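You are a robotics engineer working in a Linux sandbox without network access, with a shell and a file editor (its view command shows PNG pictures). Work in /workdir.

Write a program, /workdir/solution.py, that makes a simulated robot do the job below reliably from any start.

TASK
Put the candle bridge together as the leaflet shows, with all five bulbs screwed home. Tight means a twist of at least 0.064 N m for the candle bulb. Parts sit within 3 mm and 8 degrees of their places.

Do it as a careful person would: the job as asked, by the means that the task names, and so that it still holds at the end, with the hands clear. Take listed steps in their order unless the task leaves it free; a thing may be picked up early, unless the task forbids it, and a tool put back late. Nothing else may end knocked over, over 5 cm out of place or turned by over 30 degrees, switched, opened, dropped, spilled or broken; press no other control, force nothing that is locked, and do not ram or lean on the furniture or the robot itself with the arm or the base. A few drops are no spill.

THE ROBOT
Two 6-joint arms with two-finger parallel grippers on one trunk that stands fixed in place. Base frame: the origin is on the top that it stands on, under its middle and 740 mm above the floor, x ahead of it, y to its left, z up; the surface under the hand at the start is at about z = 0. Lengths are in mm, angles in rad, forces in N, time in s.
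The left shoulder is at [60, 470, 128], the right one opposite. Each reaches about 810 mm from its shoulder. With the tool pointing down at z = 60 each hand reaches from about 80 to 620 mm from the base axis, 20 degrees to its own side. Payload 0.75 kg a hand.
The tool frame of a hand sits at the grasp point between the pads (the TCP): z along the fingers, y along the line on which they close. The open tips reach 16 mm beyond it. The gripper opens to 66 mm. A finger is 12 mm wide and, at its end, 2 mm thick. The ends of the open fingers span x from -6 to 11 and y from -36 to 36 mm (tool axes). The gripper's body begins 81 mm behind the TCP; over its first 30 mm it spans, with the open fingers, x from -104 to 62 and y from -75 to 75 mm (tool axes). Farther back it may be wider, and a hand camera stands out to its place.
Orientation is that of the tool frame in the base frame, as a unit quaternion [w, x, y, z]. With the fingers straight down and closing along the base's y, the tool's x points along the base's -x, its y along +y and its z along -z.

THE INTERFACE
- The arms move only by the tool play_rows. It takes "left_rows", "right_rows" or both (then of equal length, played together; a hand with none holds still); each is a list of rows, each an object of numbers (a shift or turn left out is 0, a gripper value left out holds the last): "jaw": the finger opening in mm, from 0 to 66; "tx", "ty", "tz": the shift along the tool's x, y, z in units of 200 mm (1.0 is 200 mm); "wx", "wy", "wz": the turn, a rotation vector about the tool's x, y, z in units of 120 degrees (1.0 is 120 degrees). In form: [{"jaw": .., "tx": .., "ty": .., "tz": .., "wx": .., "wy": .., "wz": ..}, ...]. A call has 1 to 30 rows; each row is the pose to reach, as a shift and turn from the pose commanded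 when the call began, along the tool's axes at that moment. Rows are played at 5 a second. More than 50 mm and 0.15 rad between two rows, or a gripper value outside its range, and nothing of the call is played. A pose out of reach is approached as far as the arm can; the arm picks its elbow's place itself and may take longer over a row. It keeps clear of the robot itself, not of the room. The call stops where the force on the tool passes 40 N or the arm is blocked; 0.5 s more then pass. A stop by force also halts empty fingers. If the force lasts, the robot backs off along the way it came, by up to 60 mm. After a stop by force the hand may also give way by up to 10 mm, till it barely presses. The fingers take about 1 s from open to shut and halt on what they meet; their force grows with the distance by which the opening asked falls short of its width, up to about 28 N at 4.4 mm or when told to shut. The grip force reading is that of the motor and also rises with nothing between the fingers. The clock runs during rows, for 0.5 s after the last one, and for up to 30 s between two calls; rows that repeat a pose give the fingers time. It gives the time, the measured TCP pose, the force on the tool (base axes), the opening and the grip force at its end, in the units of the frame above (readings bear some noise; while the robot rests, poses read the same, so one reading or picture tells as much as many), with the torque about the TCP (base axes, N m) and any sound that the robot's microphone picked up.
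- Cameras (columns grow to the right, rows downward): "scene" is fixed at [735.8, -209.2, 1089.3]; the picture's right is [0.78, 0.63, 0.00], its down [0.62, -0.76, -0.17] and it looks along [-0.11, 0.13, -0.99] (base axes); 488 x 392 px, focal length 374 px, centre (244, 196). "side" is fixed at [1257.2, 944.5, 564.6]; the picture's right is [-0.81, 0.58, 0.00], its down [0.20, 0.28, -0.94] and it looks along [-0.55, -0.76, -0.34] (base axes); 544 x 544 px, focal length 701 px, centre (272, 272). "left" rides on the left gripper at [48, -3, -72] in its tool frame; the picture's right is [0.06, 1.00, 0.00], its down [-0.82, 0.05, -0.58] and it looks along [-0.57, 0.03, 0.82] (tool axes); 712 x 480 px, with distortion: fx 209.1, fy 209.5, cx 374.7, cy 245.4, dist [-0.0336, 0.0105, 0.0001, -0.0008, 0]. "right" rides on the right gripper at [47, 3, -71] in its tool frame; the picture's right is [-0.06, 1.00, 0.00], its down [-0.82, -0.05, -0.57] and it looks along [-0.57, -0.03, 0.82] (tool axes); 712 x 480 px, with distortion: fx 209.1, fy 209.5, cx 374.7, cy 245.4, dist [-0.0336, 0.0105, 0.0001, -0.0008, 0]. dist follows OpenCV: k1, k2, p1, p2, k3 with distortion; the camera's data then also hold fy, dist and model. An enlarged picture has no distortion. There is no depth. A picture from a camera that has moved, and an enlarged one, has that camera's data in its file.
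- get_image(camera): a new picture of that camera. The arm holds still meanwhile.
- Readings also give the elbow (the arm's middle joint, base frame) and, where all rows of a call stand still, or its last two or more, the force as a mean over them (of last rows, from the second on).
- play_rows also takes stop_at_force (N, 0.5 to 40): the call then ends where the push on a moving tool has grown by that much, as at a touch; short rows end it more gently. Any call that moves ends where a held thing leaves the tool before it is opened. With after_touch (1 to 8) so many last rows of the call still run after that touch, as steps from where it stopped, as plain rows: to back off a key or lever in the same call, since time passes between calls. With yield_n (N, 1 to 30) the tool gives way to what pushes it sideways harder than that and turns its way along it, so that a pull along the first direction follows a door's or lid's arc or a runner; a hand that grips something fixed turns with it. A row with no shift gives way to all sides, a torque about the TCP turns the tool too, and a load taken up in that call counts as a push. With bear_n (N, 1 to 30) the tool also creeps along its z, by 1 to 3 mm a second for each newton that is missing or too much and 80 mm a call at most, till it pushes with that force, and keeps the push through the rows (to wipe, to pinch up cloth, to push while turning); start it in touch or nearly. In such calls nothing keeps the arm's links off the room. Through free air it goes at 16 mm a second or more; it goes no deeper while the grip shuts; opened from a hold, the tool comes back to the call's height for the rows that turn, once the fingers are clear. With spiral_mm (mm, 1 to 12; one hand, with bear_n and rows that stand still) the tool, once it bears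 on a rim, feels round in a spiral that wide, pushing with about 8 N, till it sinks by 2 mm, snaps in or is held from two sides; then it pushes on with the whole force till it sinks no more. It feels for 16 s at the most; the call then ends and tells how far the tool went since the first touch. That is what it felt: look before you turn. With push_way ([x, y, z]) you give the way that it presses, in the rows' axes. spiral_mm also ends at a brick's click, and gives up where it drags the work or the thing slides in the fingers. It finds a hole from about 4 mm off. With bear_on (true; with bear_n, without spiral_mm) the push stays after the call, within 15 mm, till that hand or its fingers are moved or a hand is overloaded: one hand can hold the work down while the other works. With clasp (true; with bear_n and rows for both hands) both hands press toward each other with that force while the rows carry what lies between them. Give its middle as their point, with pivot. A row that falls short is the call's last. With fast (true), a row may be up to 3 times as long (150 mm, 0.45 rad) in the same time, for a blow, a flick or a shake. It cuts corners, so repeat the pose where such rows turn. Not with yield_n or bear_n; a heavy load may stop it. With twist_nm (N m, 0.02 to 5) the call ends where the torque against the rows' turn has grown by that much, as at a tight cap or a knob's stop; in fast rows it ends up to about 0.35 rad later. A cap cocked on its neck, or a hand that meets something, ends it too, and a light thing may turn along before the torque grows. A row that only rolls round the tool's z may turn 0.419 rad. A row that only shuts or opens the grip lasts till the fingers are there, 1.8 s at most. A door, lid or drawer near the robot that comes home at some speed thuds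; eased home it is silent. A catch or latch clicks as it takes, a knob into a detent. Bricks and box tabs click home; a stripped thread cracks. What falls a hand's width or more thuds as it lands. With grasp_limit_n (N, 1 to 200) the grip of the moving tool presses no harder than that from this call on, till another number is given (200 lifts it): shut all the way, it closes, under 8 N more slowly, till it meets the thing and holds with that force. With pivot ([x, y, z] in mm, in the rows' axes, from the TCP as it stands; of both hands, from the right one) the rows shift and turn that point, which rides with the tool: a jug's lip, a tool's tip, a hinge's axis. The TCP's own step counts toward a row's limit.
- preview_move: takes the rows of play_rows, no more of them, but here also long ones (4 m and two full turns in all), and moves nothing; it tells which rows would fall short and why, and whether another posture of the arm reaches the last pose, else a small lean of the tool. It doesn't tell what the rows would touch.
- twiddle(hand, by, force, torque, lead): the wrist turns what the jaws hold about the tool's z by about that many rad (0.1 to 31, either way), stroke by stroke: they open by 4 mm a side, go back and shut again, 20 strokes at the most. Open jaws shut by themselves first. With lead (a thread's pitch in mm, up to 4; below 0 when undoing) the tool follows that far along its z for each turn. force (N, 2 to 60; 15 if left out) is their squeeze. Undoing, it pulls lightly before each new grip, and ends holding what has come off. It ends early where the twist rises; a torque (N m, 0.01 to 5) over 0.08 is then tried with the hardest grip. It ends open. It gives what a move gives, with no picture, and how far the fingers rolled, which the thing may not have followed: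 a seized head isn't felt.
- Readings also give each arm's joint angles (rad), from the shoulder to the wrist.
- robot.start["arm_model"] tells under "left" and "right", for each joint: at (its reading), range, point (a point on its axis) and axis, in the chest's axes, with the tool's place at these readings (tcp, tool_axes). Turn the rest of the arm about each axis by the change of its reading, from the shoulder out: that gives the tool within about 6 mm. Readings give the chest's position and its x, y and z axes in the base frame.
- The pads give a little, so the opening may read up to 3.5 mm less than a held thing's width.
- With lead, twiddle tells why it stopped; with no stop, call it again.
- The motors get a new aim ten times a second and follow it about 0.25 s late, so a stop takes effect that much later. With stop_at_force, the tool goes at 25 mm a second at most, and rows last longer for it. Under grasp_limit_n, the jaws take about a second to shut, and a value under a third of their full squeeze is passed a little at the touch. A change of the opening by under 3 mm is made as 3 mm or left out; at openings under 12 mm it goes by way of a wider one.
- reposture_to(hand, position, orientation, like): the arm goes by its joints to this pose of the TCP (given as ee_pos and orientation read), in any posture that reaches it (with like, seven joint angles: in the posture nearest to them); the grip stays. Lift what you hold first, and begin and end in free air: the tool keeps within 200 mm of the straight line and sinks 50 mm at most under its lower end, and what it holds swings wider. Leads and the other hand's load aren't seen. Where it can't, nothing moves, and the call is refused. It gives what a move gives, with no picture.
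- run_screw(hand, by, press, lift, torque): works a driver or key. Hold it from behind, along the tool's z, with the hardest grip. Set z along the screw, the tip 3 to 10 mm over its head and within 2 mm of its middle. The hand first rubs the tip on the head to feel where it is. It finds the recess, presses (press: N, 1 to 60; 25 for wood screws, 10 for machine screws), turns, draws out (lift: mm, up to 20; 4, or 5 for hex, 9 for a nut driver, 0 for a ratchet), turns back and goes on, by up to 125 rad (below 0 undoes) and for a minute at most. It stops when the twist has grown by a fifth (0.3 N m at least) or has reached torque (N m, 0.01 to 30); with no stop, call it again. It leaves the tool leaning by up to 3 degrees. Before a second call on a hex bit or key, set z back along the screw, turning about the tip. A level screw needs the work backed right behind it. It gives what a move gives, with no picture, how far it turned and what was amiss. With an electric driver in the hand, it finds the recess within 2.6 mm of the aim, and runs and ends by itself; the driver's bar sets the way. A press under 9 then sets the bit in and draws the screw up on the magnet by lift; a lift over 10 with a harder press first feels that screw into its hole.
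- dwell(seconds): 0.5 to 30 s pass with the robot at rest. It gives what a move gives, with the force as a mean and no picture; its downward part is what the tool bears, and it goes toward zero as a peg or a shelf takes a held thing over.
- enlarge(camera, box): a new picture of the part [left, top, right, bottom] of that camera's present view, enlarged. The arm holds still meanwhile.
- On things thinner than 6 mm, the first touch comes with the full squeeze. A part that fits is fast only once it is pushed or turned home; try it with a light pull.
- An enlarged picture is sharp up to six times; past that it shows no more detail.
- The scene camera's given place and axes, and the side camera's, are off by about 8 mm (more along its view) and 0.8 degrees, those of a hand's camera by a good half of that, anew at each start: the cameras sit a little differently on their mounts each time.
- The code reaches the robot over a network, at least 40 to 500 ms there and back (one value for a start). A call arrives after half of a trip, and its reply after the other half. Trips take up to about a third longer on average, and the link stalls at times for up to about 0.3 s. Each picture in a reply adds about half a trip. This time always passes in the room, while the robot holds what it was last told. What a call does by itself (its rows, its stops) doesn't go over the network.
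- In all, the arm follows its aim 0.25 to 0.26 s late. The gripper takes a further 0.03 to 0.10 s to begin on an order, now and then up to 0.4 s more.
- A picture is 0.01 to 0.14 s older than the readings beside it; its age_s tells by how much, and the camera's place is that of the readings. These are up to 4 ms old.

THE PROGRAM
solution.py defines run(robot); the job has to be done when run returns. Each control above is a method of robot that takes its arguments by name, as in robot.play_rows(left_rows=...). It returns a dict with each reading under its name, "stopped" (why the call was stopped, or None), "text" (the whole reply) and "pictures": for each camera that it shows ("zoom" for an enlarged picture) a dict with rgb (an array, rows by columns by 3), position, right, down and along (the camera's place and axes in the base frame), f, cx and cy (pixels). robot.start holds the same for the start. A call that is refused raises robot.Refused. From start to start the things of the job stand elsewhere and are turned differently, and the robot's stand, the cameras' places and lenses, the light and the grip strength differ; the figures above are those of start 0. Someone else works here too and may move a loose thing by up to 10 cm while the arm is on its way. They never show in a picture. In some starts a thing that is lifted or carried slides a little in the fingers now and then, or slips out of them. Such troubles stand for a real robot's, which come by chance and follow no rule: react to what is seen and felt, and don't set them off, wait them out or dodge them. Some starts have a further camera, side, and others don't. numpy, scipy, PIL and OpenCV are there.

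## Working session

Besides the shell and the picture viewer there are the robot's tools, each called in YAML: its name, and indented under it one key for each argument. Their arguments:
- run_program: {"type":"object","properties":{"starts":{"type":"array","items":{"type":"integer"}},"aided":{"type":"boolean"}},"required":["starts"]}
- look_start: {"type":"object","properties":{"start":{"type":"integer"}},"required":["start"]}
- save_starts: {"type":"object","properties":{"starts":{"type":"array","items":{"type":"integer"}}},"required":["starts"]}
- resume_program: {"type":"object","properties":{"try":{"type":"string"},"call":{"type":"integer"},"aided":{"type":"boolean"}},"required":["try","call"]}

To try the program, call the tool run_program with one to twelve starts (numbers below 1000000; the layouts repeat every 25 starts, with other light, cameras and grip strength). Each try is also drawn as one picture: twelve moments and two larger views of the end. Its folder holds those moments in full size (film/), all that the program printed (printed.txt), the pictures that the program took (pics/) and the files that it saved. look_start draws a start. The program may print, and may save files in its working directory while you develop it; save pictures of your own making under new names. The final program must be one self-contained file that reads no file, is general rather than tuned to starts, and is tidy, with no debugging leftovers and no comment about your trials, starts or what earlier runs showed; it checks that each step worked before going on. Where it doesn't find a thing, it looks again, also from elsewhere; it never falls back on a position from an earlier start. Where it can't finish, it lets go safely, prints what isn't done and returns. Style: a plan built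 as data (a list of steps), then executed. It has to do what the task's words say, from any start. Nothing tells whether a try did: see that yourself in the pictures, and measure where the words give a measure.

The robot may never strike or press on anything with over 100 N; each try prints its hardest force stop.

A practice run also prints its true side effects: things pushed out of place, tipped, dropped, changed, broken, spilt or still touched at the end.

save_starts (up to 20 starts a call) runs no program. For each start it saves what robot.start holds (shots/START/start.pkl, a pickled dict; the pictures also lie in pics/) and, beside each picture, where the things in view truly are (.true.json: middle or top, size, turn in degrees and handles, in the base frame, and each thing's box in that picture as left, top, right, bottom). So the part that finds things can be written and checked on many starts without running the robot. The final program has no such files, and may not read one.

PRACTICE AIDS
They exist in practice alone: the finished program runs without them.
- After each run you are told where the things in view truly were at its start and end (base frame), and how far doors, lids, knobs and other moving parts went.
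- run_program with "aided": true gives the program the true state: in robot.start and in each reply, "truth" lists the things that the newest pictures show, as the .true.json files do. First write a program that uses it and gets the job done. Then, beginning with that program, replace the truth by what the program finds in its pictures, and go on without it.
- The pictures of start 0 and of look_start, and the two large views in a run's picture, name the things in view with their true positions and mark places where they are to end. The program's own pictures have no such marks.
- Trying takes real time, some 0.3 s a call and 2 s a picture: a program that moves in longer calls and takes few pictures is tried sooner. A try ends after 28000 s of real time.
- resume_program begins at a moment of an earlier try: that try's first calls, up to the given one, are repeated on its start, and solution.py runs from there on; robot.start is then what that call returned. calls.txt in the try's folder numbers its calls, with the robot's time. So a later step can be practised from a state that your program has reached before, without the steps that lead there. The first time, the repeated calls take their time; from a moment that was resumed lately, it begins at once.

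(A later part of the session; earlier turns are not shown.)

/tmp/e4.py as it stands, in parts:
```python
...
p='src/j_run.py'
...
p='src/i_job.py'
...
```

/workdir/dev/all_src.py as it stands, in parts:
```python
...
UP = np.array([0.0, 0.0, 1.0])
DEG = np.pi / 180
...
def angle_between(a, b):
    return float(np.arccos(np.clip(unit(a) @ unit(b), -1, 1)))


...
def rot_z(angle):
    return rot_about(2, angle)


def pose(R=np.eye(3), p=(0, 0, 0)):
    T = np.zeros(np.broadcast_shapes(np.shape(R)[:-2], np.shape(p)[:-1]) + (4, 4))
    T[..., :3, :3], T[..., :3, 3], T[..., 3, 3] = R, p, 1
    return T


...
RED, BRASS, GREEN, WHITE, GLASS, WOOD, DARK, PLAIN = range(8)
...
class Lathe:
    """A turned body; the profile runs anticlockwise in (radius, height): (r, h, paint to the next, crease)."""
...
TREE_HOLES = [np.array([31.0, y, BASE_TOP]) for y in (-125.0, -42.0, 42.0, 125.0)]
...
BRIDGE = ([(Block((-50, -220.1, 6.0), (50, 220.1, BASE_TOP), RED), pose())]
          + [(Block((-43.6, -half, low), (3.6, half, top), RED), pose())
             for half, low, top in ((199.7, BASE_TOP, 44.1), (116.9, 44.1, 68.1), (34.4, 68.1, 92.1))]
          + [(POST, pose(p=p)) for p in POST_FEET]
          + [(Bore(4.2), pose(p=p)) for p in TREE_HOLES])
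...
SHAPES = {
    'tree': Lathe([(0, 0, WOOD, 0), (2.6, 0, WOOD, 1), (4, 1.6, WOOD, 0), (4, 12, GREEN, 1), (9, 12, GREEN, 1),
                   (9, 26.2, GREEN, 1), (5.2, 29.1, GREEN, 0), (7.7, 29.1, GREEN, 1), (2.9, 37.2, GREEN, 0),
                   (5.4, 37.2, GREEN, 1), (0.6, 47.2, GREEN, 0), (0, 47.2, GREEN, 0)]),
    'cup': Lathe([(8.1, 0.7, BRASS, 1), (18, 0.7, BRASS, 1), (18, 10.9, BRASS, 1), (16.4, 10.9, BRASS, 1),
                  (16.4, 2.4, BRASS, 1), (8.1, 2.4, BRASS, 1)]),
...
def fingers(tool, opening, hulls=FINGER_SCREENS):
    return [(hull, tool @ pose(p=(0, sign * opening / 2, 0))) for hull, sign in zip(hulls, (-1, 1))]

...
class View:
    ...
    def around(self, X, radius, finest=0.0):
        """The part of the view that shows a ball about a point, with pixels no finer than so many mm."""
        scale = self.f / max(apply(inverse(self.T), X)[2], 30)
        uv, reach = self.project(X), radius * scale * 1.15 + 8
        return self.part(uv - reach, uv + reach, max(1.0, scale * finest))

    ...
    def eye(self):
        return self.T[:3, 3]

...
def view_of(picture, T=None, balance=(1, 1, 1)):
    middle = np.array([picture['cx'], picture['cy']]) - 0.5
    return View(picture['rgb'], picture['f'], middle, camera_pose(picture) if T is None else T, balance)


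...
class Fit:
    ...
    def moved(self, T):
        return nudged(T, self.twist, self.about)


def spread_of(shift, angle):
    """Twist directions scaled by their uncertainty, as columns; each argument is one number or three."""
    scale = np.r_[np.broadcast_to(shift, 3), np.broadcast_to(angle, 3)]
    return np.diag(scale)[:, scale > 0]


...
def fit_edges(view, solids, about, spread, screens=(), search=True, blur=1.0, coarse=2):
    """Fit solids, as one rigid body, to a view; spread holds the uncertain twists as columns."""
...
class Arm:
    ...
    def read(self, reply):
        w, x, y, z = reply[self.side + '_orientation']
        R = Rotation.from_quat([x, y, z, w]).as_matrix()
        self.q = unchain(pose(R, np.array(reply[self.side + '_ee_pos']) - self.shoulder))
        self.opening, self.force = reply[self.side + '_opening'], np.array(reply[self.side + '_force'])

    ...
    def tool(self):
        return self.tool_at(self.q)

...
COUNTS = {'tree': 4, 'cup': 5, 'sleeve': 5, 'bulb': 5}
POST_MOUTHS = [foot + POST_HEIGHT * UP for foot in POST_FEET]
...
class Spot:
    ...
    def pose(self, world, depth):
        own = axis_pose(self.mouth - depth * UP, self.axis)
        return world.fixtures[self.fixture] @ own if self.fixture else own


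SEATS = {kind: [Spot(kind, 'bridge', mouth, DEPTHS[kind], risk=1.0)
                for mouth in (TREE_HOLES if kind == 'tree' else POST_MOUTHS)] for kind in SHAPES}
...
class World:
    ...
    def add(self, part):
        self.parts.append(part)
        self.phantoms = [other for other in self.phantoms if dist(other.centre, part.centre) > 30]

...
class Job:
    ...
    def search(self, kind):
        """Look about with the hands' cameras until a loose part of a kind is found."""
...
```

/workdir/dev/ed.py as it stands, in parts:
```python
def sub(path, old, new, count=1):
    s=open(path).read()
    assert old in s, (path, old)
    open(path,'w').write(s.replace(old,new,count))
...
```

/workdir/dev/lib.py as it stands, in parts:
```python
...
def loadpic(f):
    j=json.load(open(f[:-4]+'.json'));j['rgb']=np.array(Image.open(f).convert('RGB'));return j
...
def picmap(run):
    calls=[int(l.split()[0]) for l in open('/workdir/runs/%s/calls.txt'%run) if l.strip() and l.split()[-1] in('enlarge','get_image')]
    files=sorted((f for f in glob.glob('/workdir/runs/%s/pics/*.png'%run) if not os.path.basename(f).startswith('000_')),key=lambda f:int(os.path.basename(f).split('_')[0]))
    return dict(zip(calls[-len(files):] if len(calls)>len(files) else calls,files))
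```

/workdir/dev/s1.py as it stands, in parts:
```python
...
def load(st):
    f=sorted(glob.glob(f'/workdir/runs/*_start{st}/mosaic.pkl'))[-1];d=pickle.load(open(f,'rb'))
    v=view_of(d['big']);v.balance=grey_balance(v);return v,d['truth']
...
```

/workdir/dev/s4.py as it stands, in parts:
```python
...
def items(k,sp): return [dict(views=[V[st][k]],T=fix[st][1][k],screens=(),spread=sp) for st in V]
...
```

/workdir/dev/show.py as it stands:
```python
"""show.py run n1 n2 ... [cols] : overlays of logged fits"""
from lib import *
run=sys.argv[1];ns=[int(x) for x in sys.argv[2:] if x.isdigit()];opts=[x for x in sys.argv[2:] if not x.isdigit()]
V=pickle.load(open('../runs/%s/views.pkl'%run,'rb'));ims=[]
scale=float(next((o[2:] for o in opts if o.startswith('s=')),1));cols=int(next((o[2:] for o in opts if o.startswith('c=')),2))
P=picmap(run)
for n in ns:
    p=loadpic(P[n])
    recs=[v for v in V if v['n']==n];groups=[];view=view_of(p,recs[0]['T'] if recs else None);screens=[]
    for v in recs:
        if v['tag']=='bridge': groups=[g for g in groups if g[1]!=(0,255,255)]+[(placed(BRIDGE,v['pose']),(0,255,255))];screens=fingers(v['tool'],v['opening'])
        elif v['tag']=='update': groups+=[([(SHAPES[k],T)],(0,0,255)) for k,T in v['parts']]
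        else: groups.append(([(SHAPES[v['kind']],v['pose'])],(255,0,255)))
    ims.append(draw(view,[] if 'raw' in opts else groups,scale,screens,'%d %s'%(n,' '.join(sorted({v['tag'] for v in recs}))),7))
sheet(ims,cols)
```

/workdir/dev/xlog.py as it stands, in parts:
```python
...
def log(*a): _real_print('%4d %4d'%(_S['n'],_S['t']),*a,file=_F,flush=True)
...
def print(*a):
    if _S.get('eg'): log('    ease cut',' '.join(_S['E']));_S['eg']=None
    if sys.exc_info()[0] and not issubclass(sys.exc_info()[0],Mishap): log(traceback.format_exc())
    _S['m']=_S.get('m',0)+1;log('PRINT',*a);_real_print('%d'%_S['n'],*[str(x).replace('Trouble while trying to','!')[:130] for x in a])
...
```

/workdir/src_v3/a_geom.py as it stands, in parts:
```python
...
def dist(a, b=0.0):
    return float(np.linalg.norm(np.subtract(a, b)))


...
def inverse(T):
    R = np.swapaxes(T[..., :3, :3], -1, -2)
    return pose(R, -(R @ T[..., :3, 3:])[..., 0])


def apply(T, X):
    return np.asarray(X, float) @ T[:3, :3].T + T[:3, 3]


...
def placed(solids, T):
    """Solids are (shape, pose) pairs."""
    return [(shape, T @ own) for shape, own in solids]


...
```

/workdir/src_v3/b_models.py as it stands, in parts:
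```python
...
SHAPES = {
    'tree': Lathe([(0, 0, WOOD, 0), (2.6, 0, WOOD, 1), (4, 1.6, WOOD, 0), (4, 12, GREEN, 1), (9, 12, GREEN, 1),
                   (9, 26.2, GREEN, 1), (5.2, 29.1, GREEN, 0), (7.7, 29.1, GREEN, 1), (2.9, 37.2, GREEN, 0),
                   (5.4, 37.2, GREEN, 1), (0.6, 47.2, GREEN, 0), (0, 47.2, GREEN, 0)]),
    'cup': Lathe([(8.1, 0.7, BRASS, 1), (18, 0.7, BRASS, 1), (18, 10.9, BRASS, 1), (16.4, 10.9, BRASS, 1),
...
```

```bash
cd /workdir/dev; grep -n "class Lathe" -A62 ../src/a_geom.py; cat > b2.py <<'E'
from lib import *
import re,glob
C=[]
for d in sorted(glob.glob('../runs/031_start*')):
    run=d.split('/')[-1];V=pickle.load(open(d+'/views.pkl','rb'));P=picmap(run);cur=None
    for l in open(d+'/log.txt'):
        if 'INSERT' in l: cur=l
        if 'let go' in l and cur and cur.split()[3]=='tree':
            n=int(l.split()[0]);g=[v for v in V if v['tag']=='check_grip' and v['n']<=n][-1];b=[v for v in V if v['tag']=='bridge' and v['n']<=n][-1]
            g0=[v for v in V if v['tag']=='check_grip' and v['n']==b['n']][-1]
            m=[int(x) for x in re.search(r'bridge\[\s*(-?\d+)\s+(-?\d+)',cur).groups()]
            mouth=min(TREE_HOLES+POST_MOUTHS,key=lambda p:dist(p[:2],m))
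            if m[0]==31:
                view=view_of(loadpic(P[g['n']]),g['T'],g['balance']);B=b['pose'];tool=g['T']@inverse(b['T'])@b['tool']
                sc=fingers(tool,b['opening'])+[(SHAPES['tree'],g['pose'])]
                for s in (True,False):
                    f=fit_edges(view,placed(BRIDGE,B),apply(B,mouth),spread_of((1.5,1.5,1),(.004,.004,.006)),sc,s);B=f.moved(B)
                C.append(dict(run=run,n=g['n'],pic=P[g['n']],pic0=P[g0['n']],g=g,g0=g0,B=B,b=b,tool=tool,mouth=mouth,lean=int(re.search(r'h\d+/(-?\d+)',cur).group(1))))
            cur=None
pickle.dump(C,open('treecases.pkl','wb'));print(len(C))
E
python3 b2.py
```

```text
148:class Lathe:
149-    """A turned body; the profile runs anticlockwise in (radius, height): (r, h, paint to the next, crease)."""
150-
151-    CELL, RIM, SLACK = 0.25, 30.0, 0.06
152-
153-    def __init__(self, profile):
154-        self.profile = np.array(profile, float)
155-        rh = self.profile[:, :2]
156-        self.run = np.roll(rh, -1, 0) - rh
157-        self.normal = unit(np.c_[self.run[:, 1], -self.run[:, 0]])
158-        self.r, self.bottom, self.top = rh[:, 0].max(), rh[:, 1].min(), rh[:, 1].max()
159-        self.centre = np.array([0, 0, (self.bottom + self.top) / 2])
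160-        self.radius = float(np.hypot(self.r, (self.top - self.bottom) / 2))
161-        ring = np.exp(1j * np.arange(12) * np.pi / 6)
162-        self.corners = np.array([(r * z.real, r * z.imag, h) for r, h in rh for z in ring])
163-        grid = np.stack(np.meshgrid(np.arange(0, self.r + self.RIM, self.CELL),
164-                                    np.arange(self.bottom - self.RIM, self.top + self.RIM, self.CELL),
165-                                    indexing='ij'), -1)
166-        gap, inside = np.full(grid.shape[:2], np.inf), np.zeros(grid.shape[:2], bool)
167-        for a, run in zip(rh, self.run):
168-            if a[0] == 0 and run[0] == 0:
169-                continue
170-            d = grid - a
171-            t = np.clip(d @ run / (run @ run), 0, 1)
172-            gap = np.minimum(gap, np.linalg.norm(d - t[..., None] * run, axis=-1))
173-            if run[1]:
174-                spans = (d[..., 1] >= 0) != (d[..., 1] >= run[1])
175-                inside ^= spans & (d[..., 0] < d[..., 1] * run[0] / run[1])
176-        self.field = np.where(inside, -gap, gap).astype(np.float32)
177-
178-    def clearance(self, X):
179-        i = np.hypot(X[..., 0], X[..., 1]) / self.CELL + 0.5
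180-        j = (X[..., 2] - self.bottom + self.RIM) / self.CELL + 0.5
181-        rows, cols = self.field.shape
182-        return self.field[np.minimum(i, rows - 1).astype(int), np.clip(j, 0, cols - 1).astype(int)]
183-
184-    def hides(self, eye, X):
185-        length = np.linalg.norm(X - eye, axis=1)
186-        ray = (X - eye) / length[:, None]
187-        nearest = ray @ (self.centre - eye)
188-        chord = self.radius ** 2 - dist(self.centre, eye) ** 2 + nearest ** 2
189-        hidden = np.zeros(len(X), bool)
190-        k = np.nonzero(chord > 0)[0]
191-        if len(k):
192-            half = np.sqrt(chord[k])
193-            start, end = nearest[k] - half, np.minimum(nearest[k] + half, length[k] - 0.5)
194-            t = start[:, None] + (end - start)[:, None] * np.linspace(0, 1, 40)
195-            depth = self.clearance(eye + ray[k, None] * t[..., None]).min(1)
196-            hidden[k] = (depth < -0.3) & (end > start) & (end > 0)
197-        return hidden
198-
199-    def outline(self, eye, step):
200-        """Points on the silhouette and the creases: place, tangent, a direction off the body, paint."""
201-        reach, bearing = np.hypot(eye[0], eye[1]) + 1e-9, np.arctan2(eye[1], eye[0])
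202-        out = []
203-        for k, (r, h, paint, crease) in enumerate(self.profile):
204-            (dr, dh), (nr, nh) = self.run[k], self.normal[k]
205-            grazing = (nr * r - nh * (eye[2] - h)) / (nr * reach) if nr > 0.05 else 2
206-            if abs(grazing) < 1:
207-                n = max(1, int(np.hypot(dr, dh) / step))
208-                t = (np.arange(n) + 0.5) / n
209-                for a in bearing + np.arccos(grazing) * np.array([-1, 1]):
210-                    c, s = np.cos(a), np.sin(a)
40
```

```bash
cd /workdir/dev; cat > b3.py <<'E'
from lib import *
C=pickle.load(open('treecases.pkl','rb'))
for c in C:
    for k in ('','0'):
        g=c['g'+k];c['v'+k]=view_of(loadpic(c['pic'+k]),g['T'],g['balance']).around(apply(g['pose'],(0,0,23)),40,0.15)
def tree(rp=4,rb=9,h0=12,h1=26.2,r1=5.2,h2=29.1,r2=7.7,r3=2.9,h3=37.2,r4=5.4,h4=47.2,rf=2.6,hf=1.6):
    return Lathe([(0,0,WOOD,0),(rf,0,WOOD,1),(rp,hf,WOOD,0),(rp,h0,GREEN,1),(rb,h0,GREEN,1),(rb,h1,GREEN,1),(r1,h2,GREEN,0),(r2,h2,GREEN,1),(r3,h3,GREEN,0),(r4,h3,GREEN,1),(0.6,h4,GREEN,0),(0,h4,GREEN,0)])
def ev(**k):
    S=tree(**k);out=[]
    for c in C:
        r=[]
        for key in ('','0'):
            g=c['g'+key];T=g['pose'];tool=c['tool'] if key=='' else c['b']['tool'];R=np.kron(np.eye(2),tool[:3,:3])
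            sc=fingers(tool,c['b']['opening'])+placed(BRIDGE,c['B'])
            for i in range(2):
                f=fit_edges(c['v'+key],[(S,T)],apply(T,S.centre),R@spread_of((1.5,.7,1.5),(.03,.08,.03)),sc,False,1.2);T=f.moved(T)
            T=c['tool']@inverse(tool)@T
            M=apply(c['B'],c['mouth']);foot=T[:3,3]+T[:3,2]*(M[2]-T[2,3])/T[2,2];Rz=rot_z(np.arctan2(*(M-c['g']['T'][:3,3])[1::-1]))
            r+=[(Rz.T@(foot-M))[0],f.found,(Rz.T@T[:3,2])[0]/DEG]
        out.append([c['lean']]+r)
    o=np.array(out)
    print(k,' | '.join('e %.2f sd%.2f f%.3f t%.1f  e0 %.2f sd%.2f f%.3f t%.1f'%(x[:,1].mean(),x[:,1].std(),x[:,2].mean(),x[:,3].mean(),x[:,4].mean(),x[:,4].std(),x[:,5].mean(),x[:,6].mean()) for x in (o[o[:,0]<40],o[o[:,0]>=40])),flush=True)
if __name__=='__main__':
    ev()
    for k in [dict(rb=8.8),dict(rp=3.85),dict(rp=3.7),dict(h0=11.7),dict(h0=12.3),dict(h1=25.7),dict(h1=26.7),dict(r2=7.4),dict(r4=5.1),dict(h4=46.5),dict(h2=28.6),dict(h3=36.7),dict(rf=2.2),dict(rf=3.0)]: ev(**k)
E
time python3 b3.py
```

```text
{} e 1.24 sd0.76 f0.687 t-0.4  e0 1.39 sd0.60 f0.724 t0.1 | e 2.02 sd0.86 f0.605 t-0.3  e0 1.73 sd0.88 f0.638 t-0.1
{'rb': 8.8} e 0.77 sd0.75 f0.683 t-0.1  e0 0.96 sd0.65 f0.718 t-0.2 | e 1.60 sd0.91 f0.603 t0.1  e0 1.57 sd0.86 f0.637 t-0.2
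{'rp': 3.85} e 1.24 sd0.77 f0.686 t-0.4  e0 1.43 sd0.61 f0.721 t0.3 | e 2.04 sd0.87 f0.603 t-0.3  e0 1.70 sd0.86 f0.631 t0.1
{'rp': 3.7} e 1.24 sd0.76 f0.685 t-0.4  e0 1.42 sd0.62 f0.714 t0.3 | e 2.01 sd0.89 f0.601 t-0.2  e0 1.69 sd0.85 f0.617 t0.1
{'h0': 11.7} e 1.69 sd0.88 f0.682 t-1.1  e0 1.78 sd0.65 f0.720 t0.1 | e 3.09 sd0.90 f0.604 t-1.0  e0 2.26 sd0.88 f0.629 t0.6
{'h0': 12.3} e 0.75 sd0.65 f0.684 t0.4  e0 1.01 sd0.57 f0.722 t-0.0 | e 0.91 sd0.84 f0.601 t0.5  e0 1.30 sd0.89 f0.637 t-0.5
{'h1': 25.7} e 1.50 sd0.70 f0.673 t0.9  e0 1.74 sd0.61 f0.713 t0.9 | e 1.81 sd0.83 f0.594 t0.9  e0 1.82 sd0.91 f0.634 t0.8
{'h1': 26.7} e 0.94 sd0.78 f0.671 t-1.6  e0 1.05 sd0.60 f0.712 t-0.7 | e 2.16 sd0.93 f0.598 t-1.3  e0 1.69 sd0.84 f0.624 t-0.6
{'r2': 7.4} e 1.13 sd0.81 f0.668 t-1.0  e0 1.31 sd0.65 f0.705 t-0.3 | e 2.07 sd0.86 f0.602 t-0.4  e0 1.75 sd0.88 f0.637 t-0.1
{'r4': 5.1} e 1.42 sd0.75 f0.669 t-0.7  e0 1.55 sd0.64 f0.711 t-0.1 | e 2.02 sd0.87 f0.599 t-0.3  e0 1.79 sd0.90 f0.635 t0.0
{'h4': 46.5} e 0.91 sd0.64 f0.672 t-1.1  e0 0.87 sd0.58 f0.714 t-0.4 | e 2.04 sd0.90 f0.583 t-1.5  e0 1.68 sd0.93 f0.620 t-0.3
{'h2': 28.6} e 1.18 sd0.68 f0.662 t0.1  e0 1.35 sd0.57 f0.705 t0.4 | e 1.26 sd1.04 f0.580 t0.8  e0 1.34 sd0.98 f0.616 t0.4
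{'h3': 36.7} e 0.54 sd0.71 f0.671 t-0.6  e0 0.73 sd0.55 f0.704 t-0.2 | e 1.38 sd0.77 f0.577 t-0.5  e0 1.13 sd0.87 f0.622 t-0.5
{'rf': 2.2} e 1.24 sd0.76 f0.687 t-0.4  e0 1.34 sd0.58 f0.723 t0.2 | e 2.02 sd0.86 f0.605 t-0.3  e0 1.52 sd0.87 f0.636 t0.5
{'rf': 3.0} e 1.24 sd0.76 f0.687 t-0.4  e0 1.45 sd0.63 f0.723 t-0.3 | e 2.02 sd0.86 f0.605 t-0.3  e0 2.00 sd0.88 f0.640 t-0.6
real	0m15.709s
user	0m15.455s
sys	0m0.224s
```

```bash
cd /workdir/dev; python3 - <<'E'
import json
j=json.load(open('../shots/0/pics/000_scene.true.json'))
for t in (j if isinstance(j,list) else j.get('things',j)):
    if 'tree' in str(t): print(t);break
E
cat > b4.py <<'E'
from b3 import *
base=dict(rp=4,rb=9,h0=12,h1=26.2,r1=5.2,h2=29.1,r2=7.7,r3=2.9,h3=37.2,r4=5.4,h4=47.2,rf=2.6,hf=1.6)
def sc(sr,sh): return {k:round(v*sr if k[0]=='r' else 12+(v-12)*sh if k!='hf' else v,2) for k,v in base.items()}
for a,b in ((.98,.98),(.985,.975),(.99,.97),(1,.97),(.97,.98),(.975,.975)):
    print(a,b,end=' ');ev(**sc(a,b))
E
python3 b4.py | sed 's/{.*}//'
```

```text
{'name': 'wooden tree', 'centre': [582.0, 207.0, 24.0], 'size': [18.0, 18.0, 47.0], 'yaw': 65.0, 'tilt': 0, 'foot_top_z': [0.0, 47.0], 'box': [286, 109, 293, 117]}
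0.98 0.98  e -0.18 sd0.70 f0.675 t-0.3  e0 0.02 sd0.56 f0.717 t-0.2 | e 0.24 sd0.89 f0.595 t-0.3  e0 0.28 sd0.91 f0.630 t-0.5
0.985 0.975  e -0.33 sd0.70 f0.678 t-0.2  e0 -0.13 sd0.54 f0.719 t-0.1 | e -0.11 sd0.89 f0.602 t-0.4  e0 -0.08 sd0.89 f0.637 t-0.7
0.99 0.97  e -0.50 sd0.71 f0.679 t-0.0  e0 -0.30 sd0.57 f0.717 t-0.0 | e -0.37 sd0.84 f0.597 t-0.7  e0 -0.40 sd0.85 f0.636 t-0.8
1 0.97  e -0.26 sd0.72 f0.679 t0.2  e0 -0.10 sd0.59 f0.721 t0.2 | e -0.19 sd0.83 f0.596 t-0.8  e0 -0.29 sd0.85 f0.635 t-0.8
0.97 0.98  e -0.39 sd0.70 f0.668 t-0.5  e0 -0.18 sd0.58 f0.710 t-0.4 | e 0.03 sd0.90 f0.595 t-0.1  e0 0.16 sd0.90 f0.631 t-0.6
0.975 0.975  e -0.53 sd0.70 f0.671 t-0.3  e0 -0.33 sd0.57 f0.712 t-0.3 | e -0.28 sd0.89 f0.602 t-0.3  e0 -0.18 sd0.89 f0.637 t-0.7
```

```bash
cd /workdir; W=230 dev/L 031_start8 438 660 | grep -vE "before open|check_grip|bridge n|seats|grip [0-9]" | cut -c1-260 | head -90
```

```text
 438 646 ease 47.4/0.8/2/1 37.8/0.7/2/2 28.5/0.8/3/1 20.0/0.7/4/1 10.6/0.7/2/2 1.9/0.7/2/3 -1.9/0.8/2/3 -1.8/0.7/1/1 miss [-0.3 -0.7 -1.8] F [-0.3, -1.1, 1.2]
 438 646 let go, foot off rest [0.2 0.1 2.9] F [-0.3, -1.1, 1.2]
 441 649 TAKE right cup [ 649.8 -269.1 17.8] tilt0 h9/45 jaw50 > table[565 -30] 7.5 cpu30
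 444 662 update []
 444 662 PRINT Trouble while trying to put a cup in place 4: a cup is not where it was
 458 667 SURVEY {'bridge': ([451.0, -6.0], -0.2), 'rack': ([505.0, -342.0], -0.4), 'stand': ([508.0, 334.0], -0.4), 'leaflet': ([289.0, -90.0], -2.1), 'edge': ([721.0, 0.0], 0.0)} [0, 3, 5, 5]
 458 667 TAKE right cup [ 583.5 -327.7 17.8] tilt0 h9/45 jaw50 > table[565 -30] 7.5 cpu35
 460 681 update [('cup', [583, -327, 17], 0, 0.54)]
 460 681 pinpoint cup n188 f0.35 l0.26 [-1.7 3.1 1. ] 2.9 [ 582.2 -324.4 18.8] tilt2
 462 683 pinpoint cup n335 f0.78 l0.71 [-0.6 0.1 -0.1] 0.4 [ 583.3 -327.4 17.7] tilt0
 469 691 ease 13.6/0.6/2/3 10.4/0.7/2/1 5.3/0.8/1/0 0.6/0.6/2/1 -0.7/0.9/1/0 -2.2/0.5/0/1 miss [-0.5 0.2 -2.2] F [1.1, 0.3, 0.2]
 472 695 SETDOWN cup table[565 -30] h7/45
 481 712 ease 5.1/1.6/2/3 4.6/1.4/2/2 1.3/1.1/1/2 -1.1/1.4/1/3 -1.1/1.7/3/3 miss [-1.1 -1.3 -1.1] F [-3.6, -1.7, 3.9]
 481 712 let go, foot off rest [-1.2 -1.3 0.2] F [-3.6, -1.7, 3.9]
 483 716 TAKE left cup [565.9 -30. 5.1] tilt0 h9/45 jaw50 > bridge[-20 82] 3.8 cpu37
 487 732 update [('cup', [564, -29, 5], 0, 0.48)]
 487 732 pinpoint cup n133 f0.54 l0.50 [ 0.4 -1.4 -1.6] 3.1 [565.3 -31.2 4.2] tilt3
 489 735 pinpoint cup n312 f0.73 l0.66 [ 0.4 -1.6 -0.1] 0.3 [565.3 -31.8 5. ] tilt0
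 497 744 ease 14.0/2.6/2/2 12.2/3.1/2/2 4.6/2.3/1/9 3.8/2.6/0/2 2.2/2.7/1/1 -1.6/2.0/2/4 -2.3/1.9/0/9 miss [-1.2 -1.4 -2.3] F [-7.8, 5.6, 0.3]
 500 748 INSERT cup bridge[-20 82] h7/44 jaw50 q [-0.7 0.3 1.7 -0.7 0.5 0.9]
 515 768 ease 13.5/1.2/2/0 9.8/1.0/1/1 8.7/0.8/2/0 6.0/1.6/0/1 4.6/1.7/1/2 3.2/0.7/1/1 2.4/0.9/3/0 0.6/0.5/2/2 -0.3/0.3/1/1 -0.3/0.3/0/1 miss [ 0.2 -0.2 -0.3] F [1.1, -0.9, 0.7]
 525 778 ease 49.1/1.5/2/1 40.0/0.6/2/0 29.8/1.1/2/0 21.0/0.7/2/1 10.7/0.1/3/1 1.4/0.4/2/1 0.7/0.6/3/1 -0.3/0.4/2/1 -0.5/0.2/0/0 miss [ 0.2 0.1 -0.5] F [-0.6, -0.5, 0.3]
 525 778 let go, foot off rest [ 0.2 -0.1 3.4] F [-0.6, -0.5, 0.3]
 528 781 TAKE right cup [ 505.3 -307.4 17.8] tilt0 h9/45 jaw50 > bridge[-20 0] 3.0 cpu39
 531 794 update [('cup', [505, -306, 17], 0, 0.53)]
 531 794 pinpoint cup n140 f0.69 l0.55 [-0.2 0.3 -0.3] 0.1 [ 505.2 -306.6 17.5] tilt0
 533 796 pinpoint cup n335 f0.82 l0.79 [ 0.1 -0.5 0.3] 0.2 [ 505.2 -307. 17.8] tilt0
 537 801 ease 24.9/1.9/11/4 24.7/1.9/15/3 25.2/2.0/5/2 miss [ 1.9 0.3 25.2] F [2.8, -1.0, 5.6]
 537 801 PRINT Trouble while trying to put a cup in place 3: the fingers do not get round a cup
 537 801 TAKE right cup [ 505.2 -307. 17.8] tilt0 h9/45 jaw50 > bridge[-20 0] 3.0 cpu40
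 539 803 update [('cup', [505, -306, 17], 0, 0.5), ('cup', [440, -306, 17], 0, 0.35)]
 539 803 pinpoint cup n140 f0.69 l0.53 [-0. 0.5 -0.4] 0.3 [ 505. -306.4 17.4] tilt0
 541 806 pinpoint cup n337 f0.81 l0.78 [ 0.3 -0.6 0.4] 0.2 [ 505.3 -307.1 17.8] tilt0
 545 811 ease 25.4/0.8/9/0 25.1/1.0/13/2 25.6/0.6/4/2 miss [ 0.1 0.6 25.6] F [-2.4, 0.5, 4.8]
 545 811 PRINT Trouble while trying to put a cup in place 3: the fingers do not get round a cup
 545 811 TAKE right cup [ 440.4 -306.9 17.8] tilt0 h9/45 jaw50 > bridge[-20 0] 3.0 cpu41
 547 813 update [('cup', [505, -307, 17], 0, 0.45), ('cup', [473, -361, 17], 0, 0.4), ('sleeve', [375, -296, 22], 90, 0.31)]
 547 813 PRINT Trouble while trying to put a cup in place 3: a cup is not where it was
 561 820 SURVEY {'bridge': ([451.0, -6.0], -0.2), 'rack': ([505.0, -342.0], -0.4), 'stand': ([508.0, 334.0], -0.4), 'leaflet': ([289.0, -90.0], -2.1), 'edge': ([721.0, 0.0], 0.0)} [0, 2, 5, 5]
 561 820 TAKE right cup [ 473.7 -361.3 17.8] tilt0 h9/35 jaw50 > bridge[-20 0] 3.3 cpu45
 563 832 update [('cup', [505, -307, 17], 0, 0.62), ('cup', [474, -361, 17], 0, 0.51)]
 563 832 pinpoint cup n141 f0.65 l0.48 [-0.1 -0.7 -1.1] 0.6 [ 474.1 -362.3 16.7] tilt0
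 565 834 pinpoint cup n325 f0.79 l0.65 [0. 0.2 0.7] 0.5 [ 474.1 -361.6 17.8] tilt0
 572 843 ease 16.1/0.7/1/2 11.8/0.3/1/0 6.5/0.4/1/2 2.2/0.7/2/1 -0.4/1.0/2/1 -0.1/1.0/0/2 miss [-1. 0.2 -0.1] F [-1.7, -1.3, 0.6]
 575 847 INSERT cup bridge[-20 0] h8/34 jaw50 q [ 0.9 0.5 1.2 -0. 0.8 -0. ]
 588 869 ease 8.6/0.6/1/3 6.2/0.6/2/3 5.8/0.7/2/3 3.8/0.3/2/1 3.8/0.3/2/1 1.6/0.5/1/2 -0.5/0.5/2/2 -1.0/0.1/-1/1 miss [-0.1 -0.1 -1. ] F [0.5, 1.1, -1.0]
 597 878 ease 50.4/1.0/1/2 40.7/0.9/1/1 31.5/0.9/2/2 20.7/0.4/2/1 11.6/0.7/2/0 2.3/0.3/3/0 -0.9/0.2/2/2 -1.2/0.3/1/4 miss [ 0.1 -0.3 -1.2] F [2.3, 3.7, 1.0]
 597 878 let go, foot off rest [-0. -0.9 2.8] F [2.3, 3.7, 1.0]
 600 881 TAKE right cup [ 505.7 -307. 17.8] tilt0 h9/24 jaw50 > bridge[-20 -82] 2.2 cpu47
 602 888 update [('sleeve', [499, -240, 27], 59, 0.54), ('cup', [505, -306, 17], 0, 0.38)]
 602 888 pinpoint cup n123 f0.73 l0.64 [ 0.2 -0.1 0.3] 0.4 [ 505.6 -307. 18.1] tilt0
 604 890 pinpoint cup n311 f0.80 l0.75 [ 0.1 -0.3 -0.5] 0.4 [ 505.7 -307.2 17.6] tilt0
 611 899 ease 17.0/0.2/2/1 11.4/0.2/2/2 6.9/0.6/2/2 3.0/0.2/2/1 -1.2/0.4/2/0 -1.1/2.0/1/2 miss [ 0. 2. -1.1] F [2.0, 0.6, 1.6]
 614 903 INSERT cup bridge[-20 -82] h7/23 jaw50 q [ 0.8 0.4 1.4 0. 0.9 -0.1]
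 627 920 ease 12.8/0.9/1/1 9.6/0.9/3/2 8.3/0.8/1/0 6.0/0.3/2/1 4.0/0.2/2/1 2.0/1.1/0/1 -0.8/1.2/1/2 -0.9/1.3/-1/1 miss [-1.3 -0.1 -0.9] F [-0.8, -1.8, -1.0]
 635 928 ease 46.5/1.0/1/1 38.1/0.8/2/0 29.1/0.8/2/0 20.0/0.5/2/0 10.1/0.4/1/1 -0.5/0.2/1/1 -1.0/0.9/0/4 miss [-0.6 -0.7 -1. ] F [-2.4, -3.2, -0.2]
 635 928 let go, foot off rest [-0.4 -1.1 3. ] F [-2.4, -3.2, -0.2]
 652 937 SURVEY {'bridge': ([451.0, -6.0], -0.2), 'rack': ([505.0, -342.0], -0.4), 'stand': ([508.0, 334.0], -0.4), 'leaflet': ([289.0, -90.0], -2.1), 'edge': ([721.0, 0.0], 0.0)} [0, 0, 5, 5]
 652 937 PRINT SEARCH cup
 654 950 update [('sleeve', [498, -240, 28], 78, 0.81), ('sleeve', [391, -307, 41], 0, 0.59)]
 656 952 update []
 658 957 update []
 660 961 update [('sleeve', [392, -307, 41], 0, 0.84), ('sleeve', [292, -355, 29], 0, 0.67)]
```

```bash
cd /workdir; grep -E "^ *(13|14|15|16|458|561) " runs/031_start8/log.txt | grep -E "cup|sleeve" | cut -c1-100; python3 - <<'E'
import json
j=json.load(open('shots/8/pics/000_scene.true.json'))
for t in (j if isinstance(j,list) else j.get('things',j)): 
    if 'cup' in t['name'] or 'sleeve' in t['name']: print(t['name'],t['centre'],t.get('tilt'))
E
W=230 dev/L 031_start8 660 690 | grep -vE "before open|check_grip|bridge n|seats|grip [0-9]" | cut -c1-200 | head -20; cd dev; python3 show.py 031_start8 444 531 533 547 s=1 c=2
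```

```text
  15   10      sleeve [ 499. -240.   29.] tilt80 0.72
  15   10      sleeve [ 569. -383.   42.] tilt0 0.80
  15   10      sleeve [ 292. -355.   30.] tilt0 0.73
  15   10      sleeve [ 391. -308.   42.] tilt0 0.75
  15   10      cup [ 441. -307.   18.] tilt0 0.63
  15   10      cup [ 583. -328.   18.] tilt1 0.61
  15   10      cup [ 505. -307.   18.] tilt0 0.57
  15   10      sleeve [ 713. -407.   13.] tilt85 0.66
  15   10      cup [ 650. -269.   18.] tilt0 0.49
  15   10      cup [ 338. -302.   18.] tilt30 0.42
 458  667      sleeve [ 713. -407.   13.] tilt85 0.66
 458  667      sleeve [ 293. -355.   30.] tilt0 0.79
 458  667      sleeve [ 499. -241.   29.] tilt82 0.72
 458  667      sleeve [ 391. -308.   42.] tilt0 0.76
 458  667      cup [ 441. -307.   18.] tilt0 0.64
 458  667      cup [ 583. -328.   18.] tilt0 0.63
 458  667      cup [ 505. -307.   18.] tilt0 0.60
 458  667      sleeve [ 569. -383.   42.] tilt0 0.80
 458  667 TAKE right cup [ 583.5 -327.7   17.8] tilt0 h9/45 jaw50 > table[565 -30] 7.5 cpu35
 561  820      sleeve [ 713. -407.   13.] tilt85 0.66
 561  820      sleeve [ 293. -355.   30.] tilt0 0.78
 561  820      sleeve [ 499. -239.   31.] tilt88 0.69
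 561  820      cup [ 474. -361.   18.] tilt0 0.63
 561  820      cup [ 505. -308.   18.] tilt0 0.61
 561  820      sleeve [ 391. -307.   42.] tilt0 0.71
 561  820      sleeve [ 570. -383.   42.] tilt0 0.81
 561  820 TAKE right cup [ 473.7 -361.3   17.8] tilt0 h9/35 jaw50 > bridge[-20   0] 3.3 cpu45
drip cup [659.0, -261.0, 18.0] 0
candle sleeve [724.0, -399.0, 10.0] 90
drip cup [593.0, -320.0, 18.0] 0
candle sleeve [579.0, -375.0, 42.0] 0
drip cup [515.0, -300.0, 18.0] 0
candle sleeve [401.0, -301.0, 42.0] 0
drip cup [451.0, -300.0, 18.0] 0
candle sleeve [508.0, -233.0, 29.0] 77
drip cup [346.0, -297.0, 13.0] 30
candle sleeve [302.0, -349.0, 30.0] 0
 660 961 update [('sleeve', [392, -307, 41], 0, 0.84), ('sleeve', [292, -355, 29], 0, 0.67)]
 662 964 update [('sleeve', [571, -381, 41], 0, 0.8)]
 664 967 update [('cup', [650, -268, 17], 0, 0.46)]
 664 967 TAKE right cup [ 650.1 -268.1 17.8] tilt0 h9/24 jaw50 > bridge[ -20 -165] 2.3 cpu55
 666 971 update [('cup', [650, -268, 17], 0, 0.42)]
 666 971 pinpoint cup n140 f0.72 l0.62 [ 0.2 0.1 -0.4] 1.4 [ 650.2 -268.3 17.4] tilt1
 668 973 pinpoint cup n314 f0.79 l0.74 [-0.1 0. 0.4] 0.5 [ 650.1 -268.3 17.8] tilt0
 676 983 ease 13.1/1.1/0/4 11.7/0.8/1/3 8.2/0.7/2/2 2.9/0.2/2/2 1.1/0.1/1/2 -0.5/0.3/2/0 -0.9/0.8/0/3 miss [-0.6 -0.5 -0.9] F [-3.5, -1.1, 0.3]
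 679 986 INSERT cup bridge[ -20 -165] h8/23 jaw50 q [ 0.7 0.2 1.7 -0. 0.8 -0. ]
```

View /workdir/m.png

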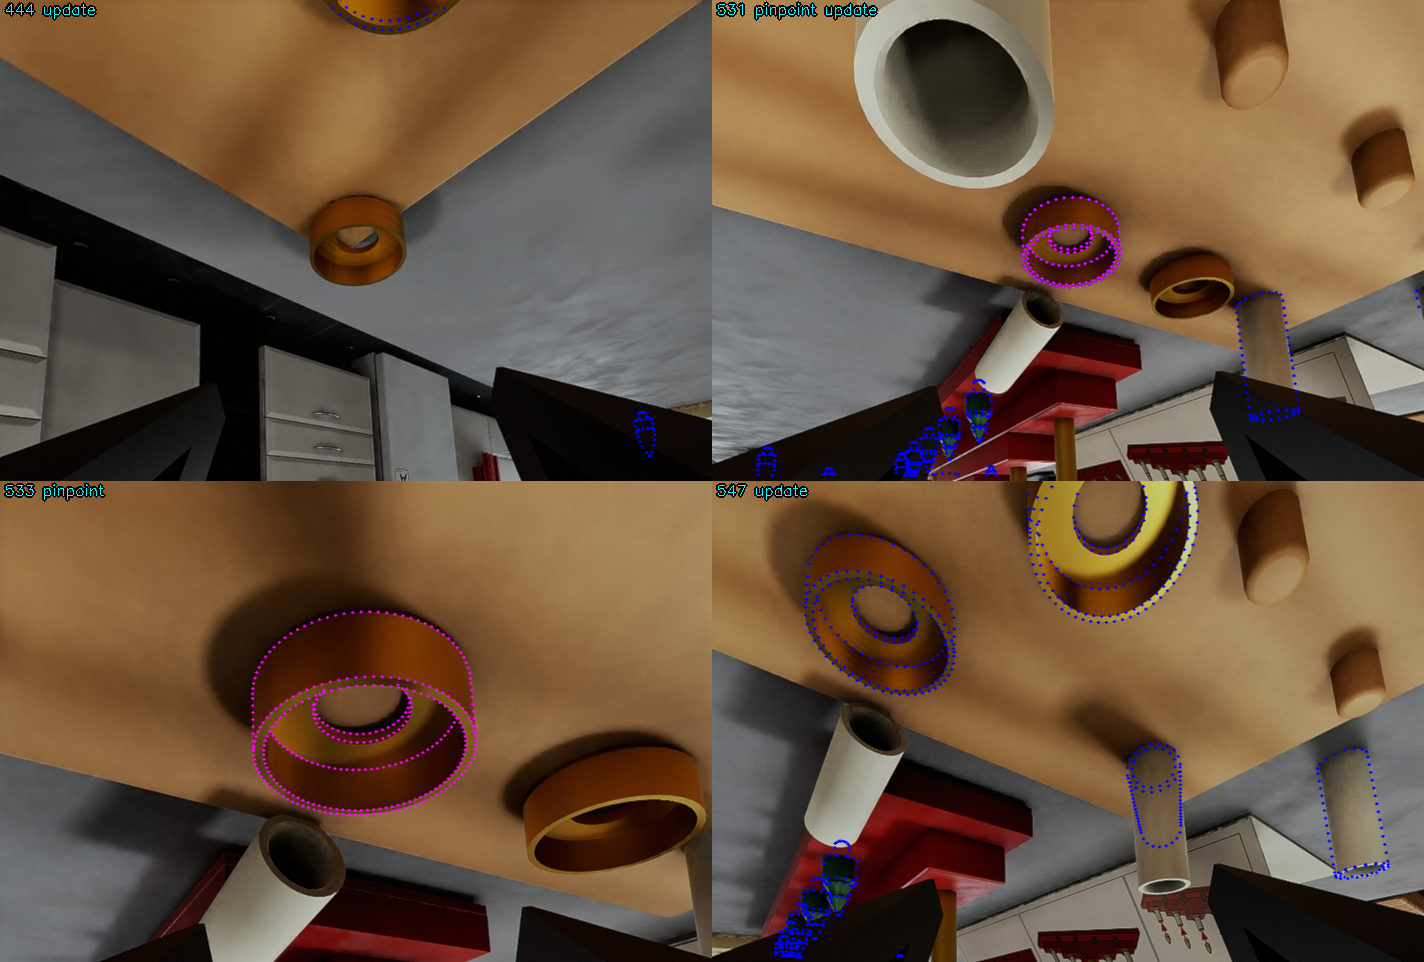

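```bash
cd /workdir/dev; cat > u1.py <<'E'
from lib import *
import glob
for d in sorted(glob.glob('../runs/031_start*')):
    V=pickle.load(open(d+'/views.pkl','rb'));prev=None;s=[]
    for v in V:
        if v['tag']=='update':
            c=[sum(k==kk for k,T in v['parts']) for kk in COUNTS]
            if c!=[4,5,5,5] and c!=prev: s.append('%d:%s'%(v['n'],''.join(map(str,c))))
            prev=c
    print(d[-8:],' '.join(s))
E
python3 u1.py; cd ..; W=200 dev/L 031_start9 880 900;  W=200 dev/L 031_start8 820 900 | grep -E "ease|INSERT|let go|seats"
```

```text
1_start0 146:3555 431:4545
_start10 236:4554 277:4544
_start11 346:4455 415:4545
1_start2 
1_start4 270:4445 286:4455 324:4535 362:4545
1_start5 423:4545 427:4435 435:4525 522:4545 773:4545 1062:4554
1_start6 
1_start7 641:4535
1_start8 147:4554 444:4455 460:4445 531:4335 539:4435 563:4455
1_start9 48:3555 677:4545
 880 1085 pinpoint bulb n170 f0.46 l0.25 [ 2.1 2.4 -1.1] 0.3 [417.3 143.3 136. ] tilt0
 886 1091 ease 15.4/1.3/2/1 9.8/0.8/2/2 4.8/0.3/1/1 -1.0/0.9/1/0 -1.1/1.1/2/3 miss [-0.1 -1.1 -1.1] F [1.8, 2.9, 2.3]
 887 1093 grip 0 16.3 Tq [0.03, -0.09, 0.02] F [1.1, 1.0, 0.3]
 889 1094 check_grip bulb n110 f0.49 l0.07 [ 0.8 1.8 -3.9] 3.1
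 889 1094 check_grip bulb n93 f0.59 l0.30 [ 1.9 2.8 -4.6] 16.9
 889 1094 INSERT bulb bridge[ -20 -165] h23/37 jaw32 q [ 0.8 0. 2. -0.3 0.5 0.5]
 891 1098 check_grip bulb n55 f0.54 l0.40 [-0.7 -0.6 -1.5] 2.0
 891 1098 check_grip bulb n70 f0.41 l0.24 [-5.8 -2.6 -4.9] 22.7
 891 1098 PRINT Trouble while trying to put a bulb in place 1: the bulb is not seen in the hand
 892 1099 grip 0 16.3 Tq [0.0, -0.02, 0.01] F [3.0, 3.5, 0.8]
 892 1099 INSERT bulb bridge[ -20 -165] h23/37 jaw32 q [ 0.8 0. 2. -0.3 0.5 0.5]
 894 1100 check_grip bulb n51 f0.71 l0.56 [2.6 0.9 0.2] 13.5
 894 1100 bridge n631 f0.81 l0.64 [-0.1 -0.8 -0. ] [-0. 0.1 0.6]
 896 1103 check_grip bulb n69 f0.81 l0.70 [ 0. 0.2 -0. ] 1.1
 896 1103 bridge n202 f0.71 l0.48 [ 1.1 -0.1 -0.2] [-0. 0.1 -0.1]
 896 1103 INSERT bulb bridge[ -20 -165] h21/52 jaw32 q [ 1. 0.6 1.2 -0.8 1.7 2. ]
 898 1108 check_grip bulb n48 f0.75 l0.66 [ 0.2 -0.1 0. ] 1.3
 898 1108 bridge n167 f0.76 l0.70 [ 0. -0.1 -0.1] [ 0.2 -0. -0.1]
 900 1110 check_grip bulb n68 f0.77 l0.62 [0.2 0.2 0.1] 0.7
 900 1110 bridge n138 f0.77 l0.58 [-0.1 0.6 0.2] [-0. 0. 0.]
 826 1205 ease 15.8/1.4/3/2 10.6/1.2/1/2 6.0/0.9/2/0 1.4/0.7/1/1 -0.9/0.5/2/2 -1.3/0.5/0/1 miss [ 0.3 0.4 -1.3] F [1.6, -0.2, 0.2]
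 829 1209 INSERT sleeve bridge[-20 0] h47/45 jaw35 q [ 0.9 0.4 1.4 -0. 0.6 -0. ]
 842 1228 ease 9.7/1.1/2/2 8.5/0.3/3/1 7.6/0.6/2/1 6.4/1.0/3/0 6.4/1.4/5/3 6.4/1.7/5/2 6.4/1.6/6/5 6.2/1.2/1/0 miss [1.1 0.2 6.2] F [0.2, 0.1, 1.4]
 855 1242 ease 12.4/1.1/3/2 8.7/0.3/2/1 7.5/0.2/3/1 7.4/0.6/4/1 7.3/1.6/5/2 7.3/1.7/6/3 7.4/2.1/1/3 miss [1.8 1. 7.4] F [1.4, 2.8, 1.5]
 869 1257 ease 13.1/1.6/3/1 9.6/1.4/0/0 8.1/0.6/1/1 7.6/0.4/2/1 6.9/0.5/4/1 6.9/1.1/4/0 6.8/2.0/6/2 6.9/1.6/0/5 miss [1.3 0.8 6.9] F [-2.4, -4.5, -0.5]
 884 1274 ease 9.8/1.1/1/2 8.8/0.8/1/1 8.6/0.7/2/1 7.2/1.1/2/1 5.5/1.9/3/1 4.3/0.6/2/1 2.5/1.0/1/0 -0.2/1.1/1/0 -1.5/1.9/-1/3 miss [-1.8 -0.5 -1.5] F [-2.0, -2.9, -1.5]
 893 1283 ease 40.0/0.9/2/0 32.2/1.0/3/0 26.9/0.9/3/2 19.9/1.5/5/5 13.5/1.8/4/3 3.7/2.0/3/5 -1.0/1.9/3/5 -1.6/2.3/1/5 miss [-1.7 1.6 -1.6] F [3.2, 4.3, 1.2]
 893 1283 let go, foot off rest [-2.2 0.8 7.8] F [3.2, 4.3, 1.2]
 896 1287 check_seats sleeve n118 f0.84 l0.70 [0.1 0. 1.3] 0.1
 896 1287 seats [('sleeve', True, 0)]
```

```bash
cd /workdir/dev; cat ed.py; python3 - <<'E'
exec(open('ed.py').read())
sub('b_models.py','''    'tree': Lathe([(0, 0, WOOD, 0), (2.6, 0, WOOD, 1), (4, 1.6, WOOD, 0), (4, 12, GREEN, 1), (9, 12, GREEN, 1),
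                   (9, 26.2, GREEN, 1), (5.2, 29.1, GREEN, 0), (7.7, 29.1, GREEN, 1), (2.9, 37.2, GREEN, 0),
                   (5.4, 37.2, GREEN, 1), (0.6, 47.2, GREEN, 0), (0, 47.2, GREEN, 0)]),''','''    'tree': Lathe([(0, 0, WOOD, 0), (2.6, 0, WOOD, 1), (4, 1.6, WOOD, 0), (4, 12, GREEN, 1), (8.9, 12, GREEN, 1),
                   (8.9, 25.85, GREEN, 1), (5.15, 28.65, GREEN, 0), (7.6, 28.65, GREEN, 1), (2.85, 36.55, GREEN, 0),
                   (5.35, 36.55, GREEN, 1), (0.6, 46.3, GREEN, 0), (0, 46.3, GREEN, 0)]),''')
E
cat > g1.py <<'E'
from lib import *
import re,glob
rows=[]
for d in sorted(glob.glob('../runs/031_start*'))[int(sys.argv[1])::2]:
    run=d.split('/')[-1];V=pickle.load(open(d+'/views.pkl','rb'));P=picmap(run);cur=None;filled=set();busy=set()
    for l in open(d+'/log.txt'):
        if 'INSERT' in l: cur=l
        if 'SETDOWN' in l: cur=None
        if 'let go' in l and cur:
            m=[int(x) for x in re.search(r'bridge\[\s*(-?\d+)\s+(-?\d+)',cur).groups()];k=cur.split()[3]
            s=min(SEATS[k],key=lambda s:dist(s.mouth[:2],m))
            if dist(s.mouth[:2],m)<3: filled.add(s)
        if ' seats ' in l:
            n=int(l.split()[0]);bs=[v for v in V if v['tag']=='bridge' and v['n']==n]
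            if not bs: continue
            b=bs[-1];view=view_of(loadpic(P[n]),b['T'],b['balance']);B=b['pose']
            def sol(s): return SHAPES[s.kind],B@pose(p=s.mouth-(9.7 if s.kind=='bulb' else s.at_rest)*UP)
            for s in sum(SEATS.values(),[]):
                sh,T=sol(s);c=apply(T,sh.centre)
                sc=fingers(b['tool'],b['opening'])+placed(BRIDGE,B)+[sol(o) for o in filled if o is not s]
                f=fit_edges(view.around(c,sh.radius+12,.15),[(sh,T)],c,spread_of((.8,.8,1.2),.025),sc,blur=1.2)
                if f.count>=8: T2=f.moved(T);rows.append((s.kind,s in filled,f.count,f.found,dist(T2[:3,3],T[:3,3]),angle_between(T2[:3,2],UP)/DEG,dist(c,view.eye),run,n,s.mouth[1]))
pickle.dump(rows,open('g%s.pkl'%sys.argv[1],'wb'))
E
(python3 g1.py 0 & python3 g1.py 1; wait); python3 - <<'E'
import pickle,numpy as np
R=pickle.load(open('g0.pkl','rb'))+pickle.load(open('g1.pkl','rb'))
np.set_printoptions(precision=2,suppress=True)
for k in('tree','cup','sleeve','bulb'):
    for lo,hi in((8,25),(25,40),(40,70),(70,999)):
        o=[]
        for f in(True,False):
            x=np.array([r[2:7] for r in R if r[0]==k and r[1]==f and lo<=r[2]<hi])
            if len(x): o.append('%s n%3d found %s pass %.2f'%(f,len(x),np.percentile(x[:,1],(0,5,50,95,100)),((x[:,1]>.4)&(x[:,2]<2.8)&(x[:,3]<7)).mean()))
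        print(k,lo,' | '.join(o))
E
```

```text
def sub(path, old, new, count=1):
    s=open(path).read()
    assert old in s, (path, old)
    open(path,'w').write(s.replace(old,new,count))
def between(path,a,b,new):
    s=open(path).read();i=s.index(a);j=s.index(b,i) if b else len(s)
    open(path,'w').write(s[:i]+new+s[j:])
tree 8 True n 90 found [0.33 0.44 0.69 0.85 0.89] pass 0.97 | False n 21 found [0.11 0.13 0.25 0.37 0.43] pass 0.05
tree 25 True n112 found [0.24 0.55 0.71 0.8  0.87] pass 0.97 | False n 30 found [0.1  0.1  0.2  0.34 0.5 ] pass 0.03
tree 40 True n107 found [0.55 0.63 0.71 0.81 0.86] pass 1.00 | False n 21 found [0.11 0.12 0.16 0.27 0.39] pass 0.00
tree 70 True n 40 found [0.66 0.7  0.78 0.82 0.83] pass 0.97
cup 8 True n 48 found [0.47 0.49 0.64 0.84 0.85] pass 1.00 | False n 40 found [0.12 0.14 0.33 0.59 0.63] pass 0.23
cup 25 True n 59 found [0.54 0.54 0.69 0.82 0.85] pass 1.00 | False n 34 found [0.06 0.08 0.26 0.55 0.61] pass 0.18
cup 40 True n124 found [0.49 0.53 0.67 0.8  0.85] pass 1.00 | False n 51 found [0.07 0.07 0.18 0.34 0.61] pass 0.04
cup 70 True n102 found [0.52 0.64 0.74 0.82 0.84] pass 1.00 | False n 65 found [0.11 0.12 0.15 0.22 0.33] pass 0.00
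sleeve 8 True n 28 found [0.45 0.64 0.75 0.83 0.85] pass 1.00 | False n 76 found [0.17 0.23 0.38 0.66 0.7 ] pass 0.24
sleeve 25 True n 37 found [0.71 0.72 0.78 0.83 0.85] pass 0.97 | False n 47 found [0.1  0.18 0.42 0.61 0.69] pass 0.23
sleeve 40 True n 86 found [0.68 0.72 0.79 0.84 0.86] pass 0.98 | False n 46 found [0.21 0.24 0.37 0.52 0.55] pass 0.00
sleeve 70 True n 84 found [0.71 0.75 0.81 0.84 0.85] pass 0.98 | False n 86 found [0.17 0.2  0.28 0.36 0.39] pass 0.00
bulb 8 True n 16 found [0.46 0.68 0.78 0.84 0.87] pass 0.94 | False n 44 found [0.1  0.2  0.4  0.64 0.74] pass 0.41
bulb 25 True n 23 found [0.31 0.34 0.81 0.84 0.86] pass 0.91 | False n 33 found [0.17 0.18 0.31 0.49 0.53] pass 0.24
bulb 40 True n 22 found [0.39 0.76 0.83 0.85 0.86] pass 0.77 | False n 27 found [0.12 0.17 0.33 0.5  0.68] pass 0.07
bulb 70 True n 53 found [0.73 0.76 0.81 0.85 0.86] pass 0.00 | False n114 found [0.14 0.16 0.3  0.44 0.51] pass 0.15Traceback (most recent call last):
  File "<stdin>", line 2, in <module>
  File "<string>", line 2, in sub
FileNotFoundError: [Errno 2] No such file or directory: 'b_models.py'
```

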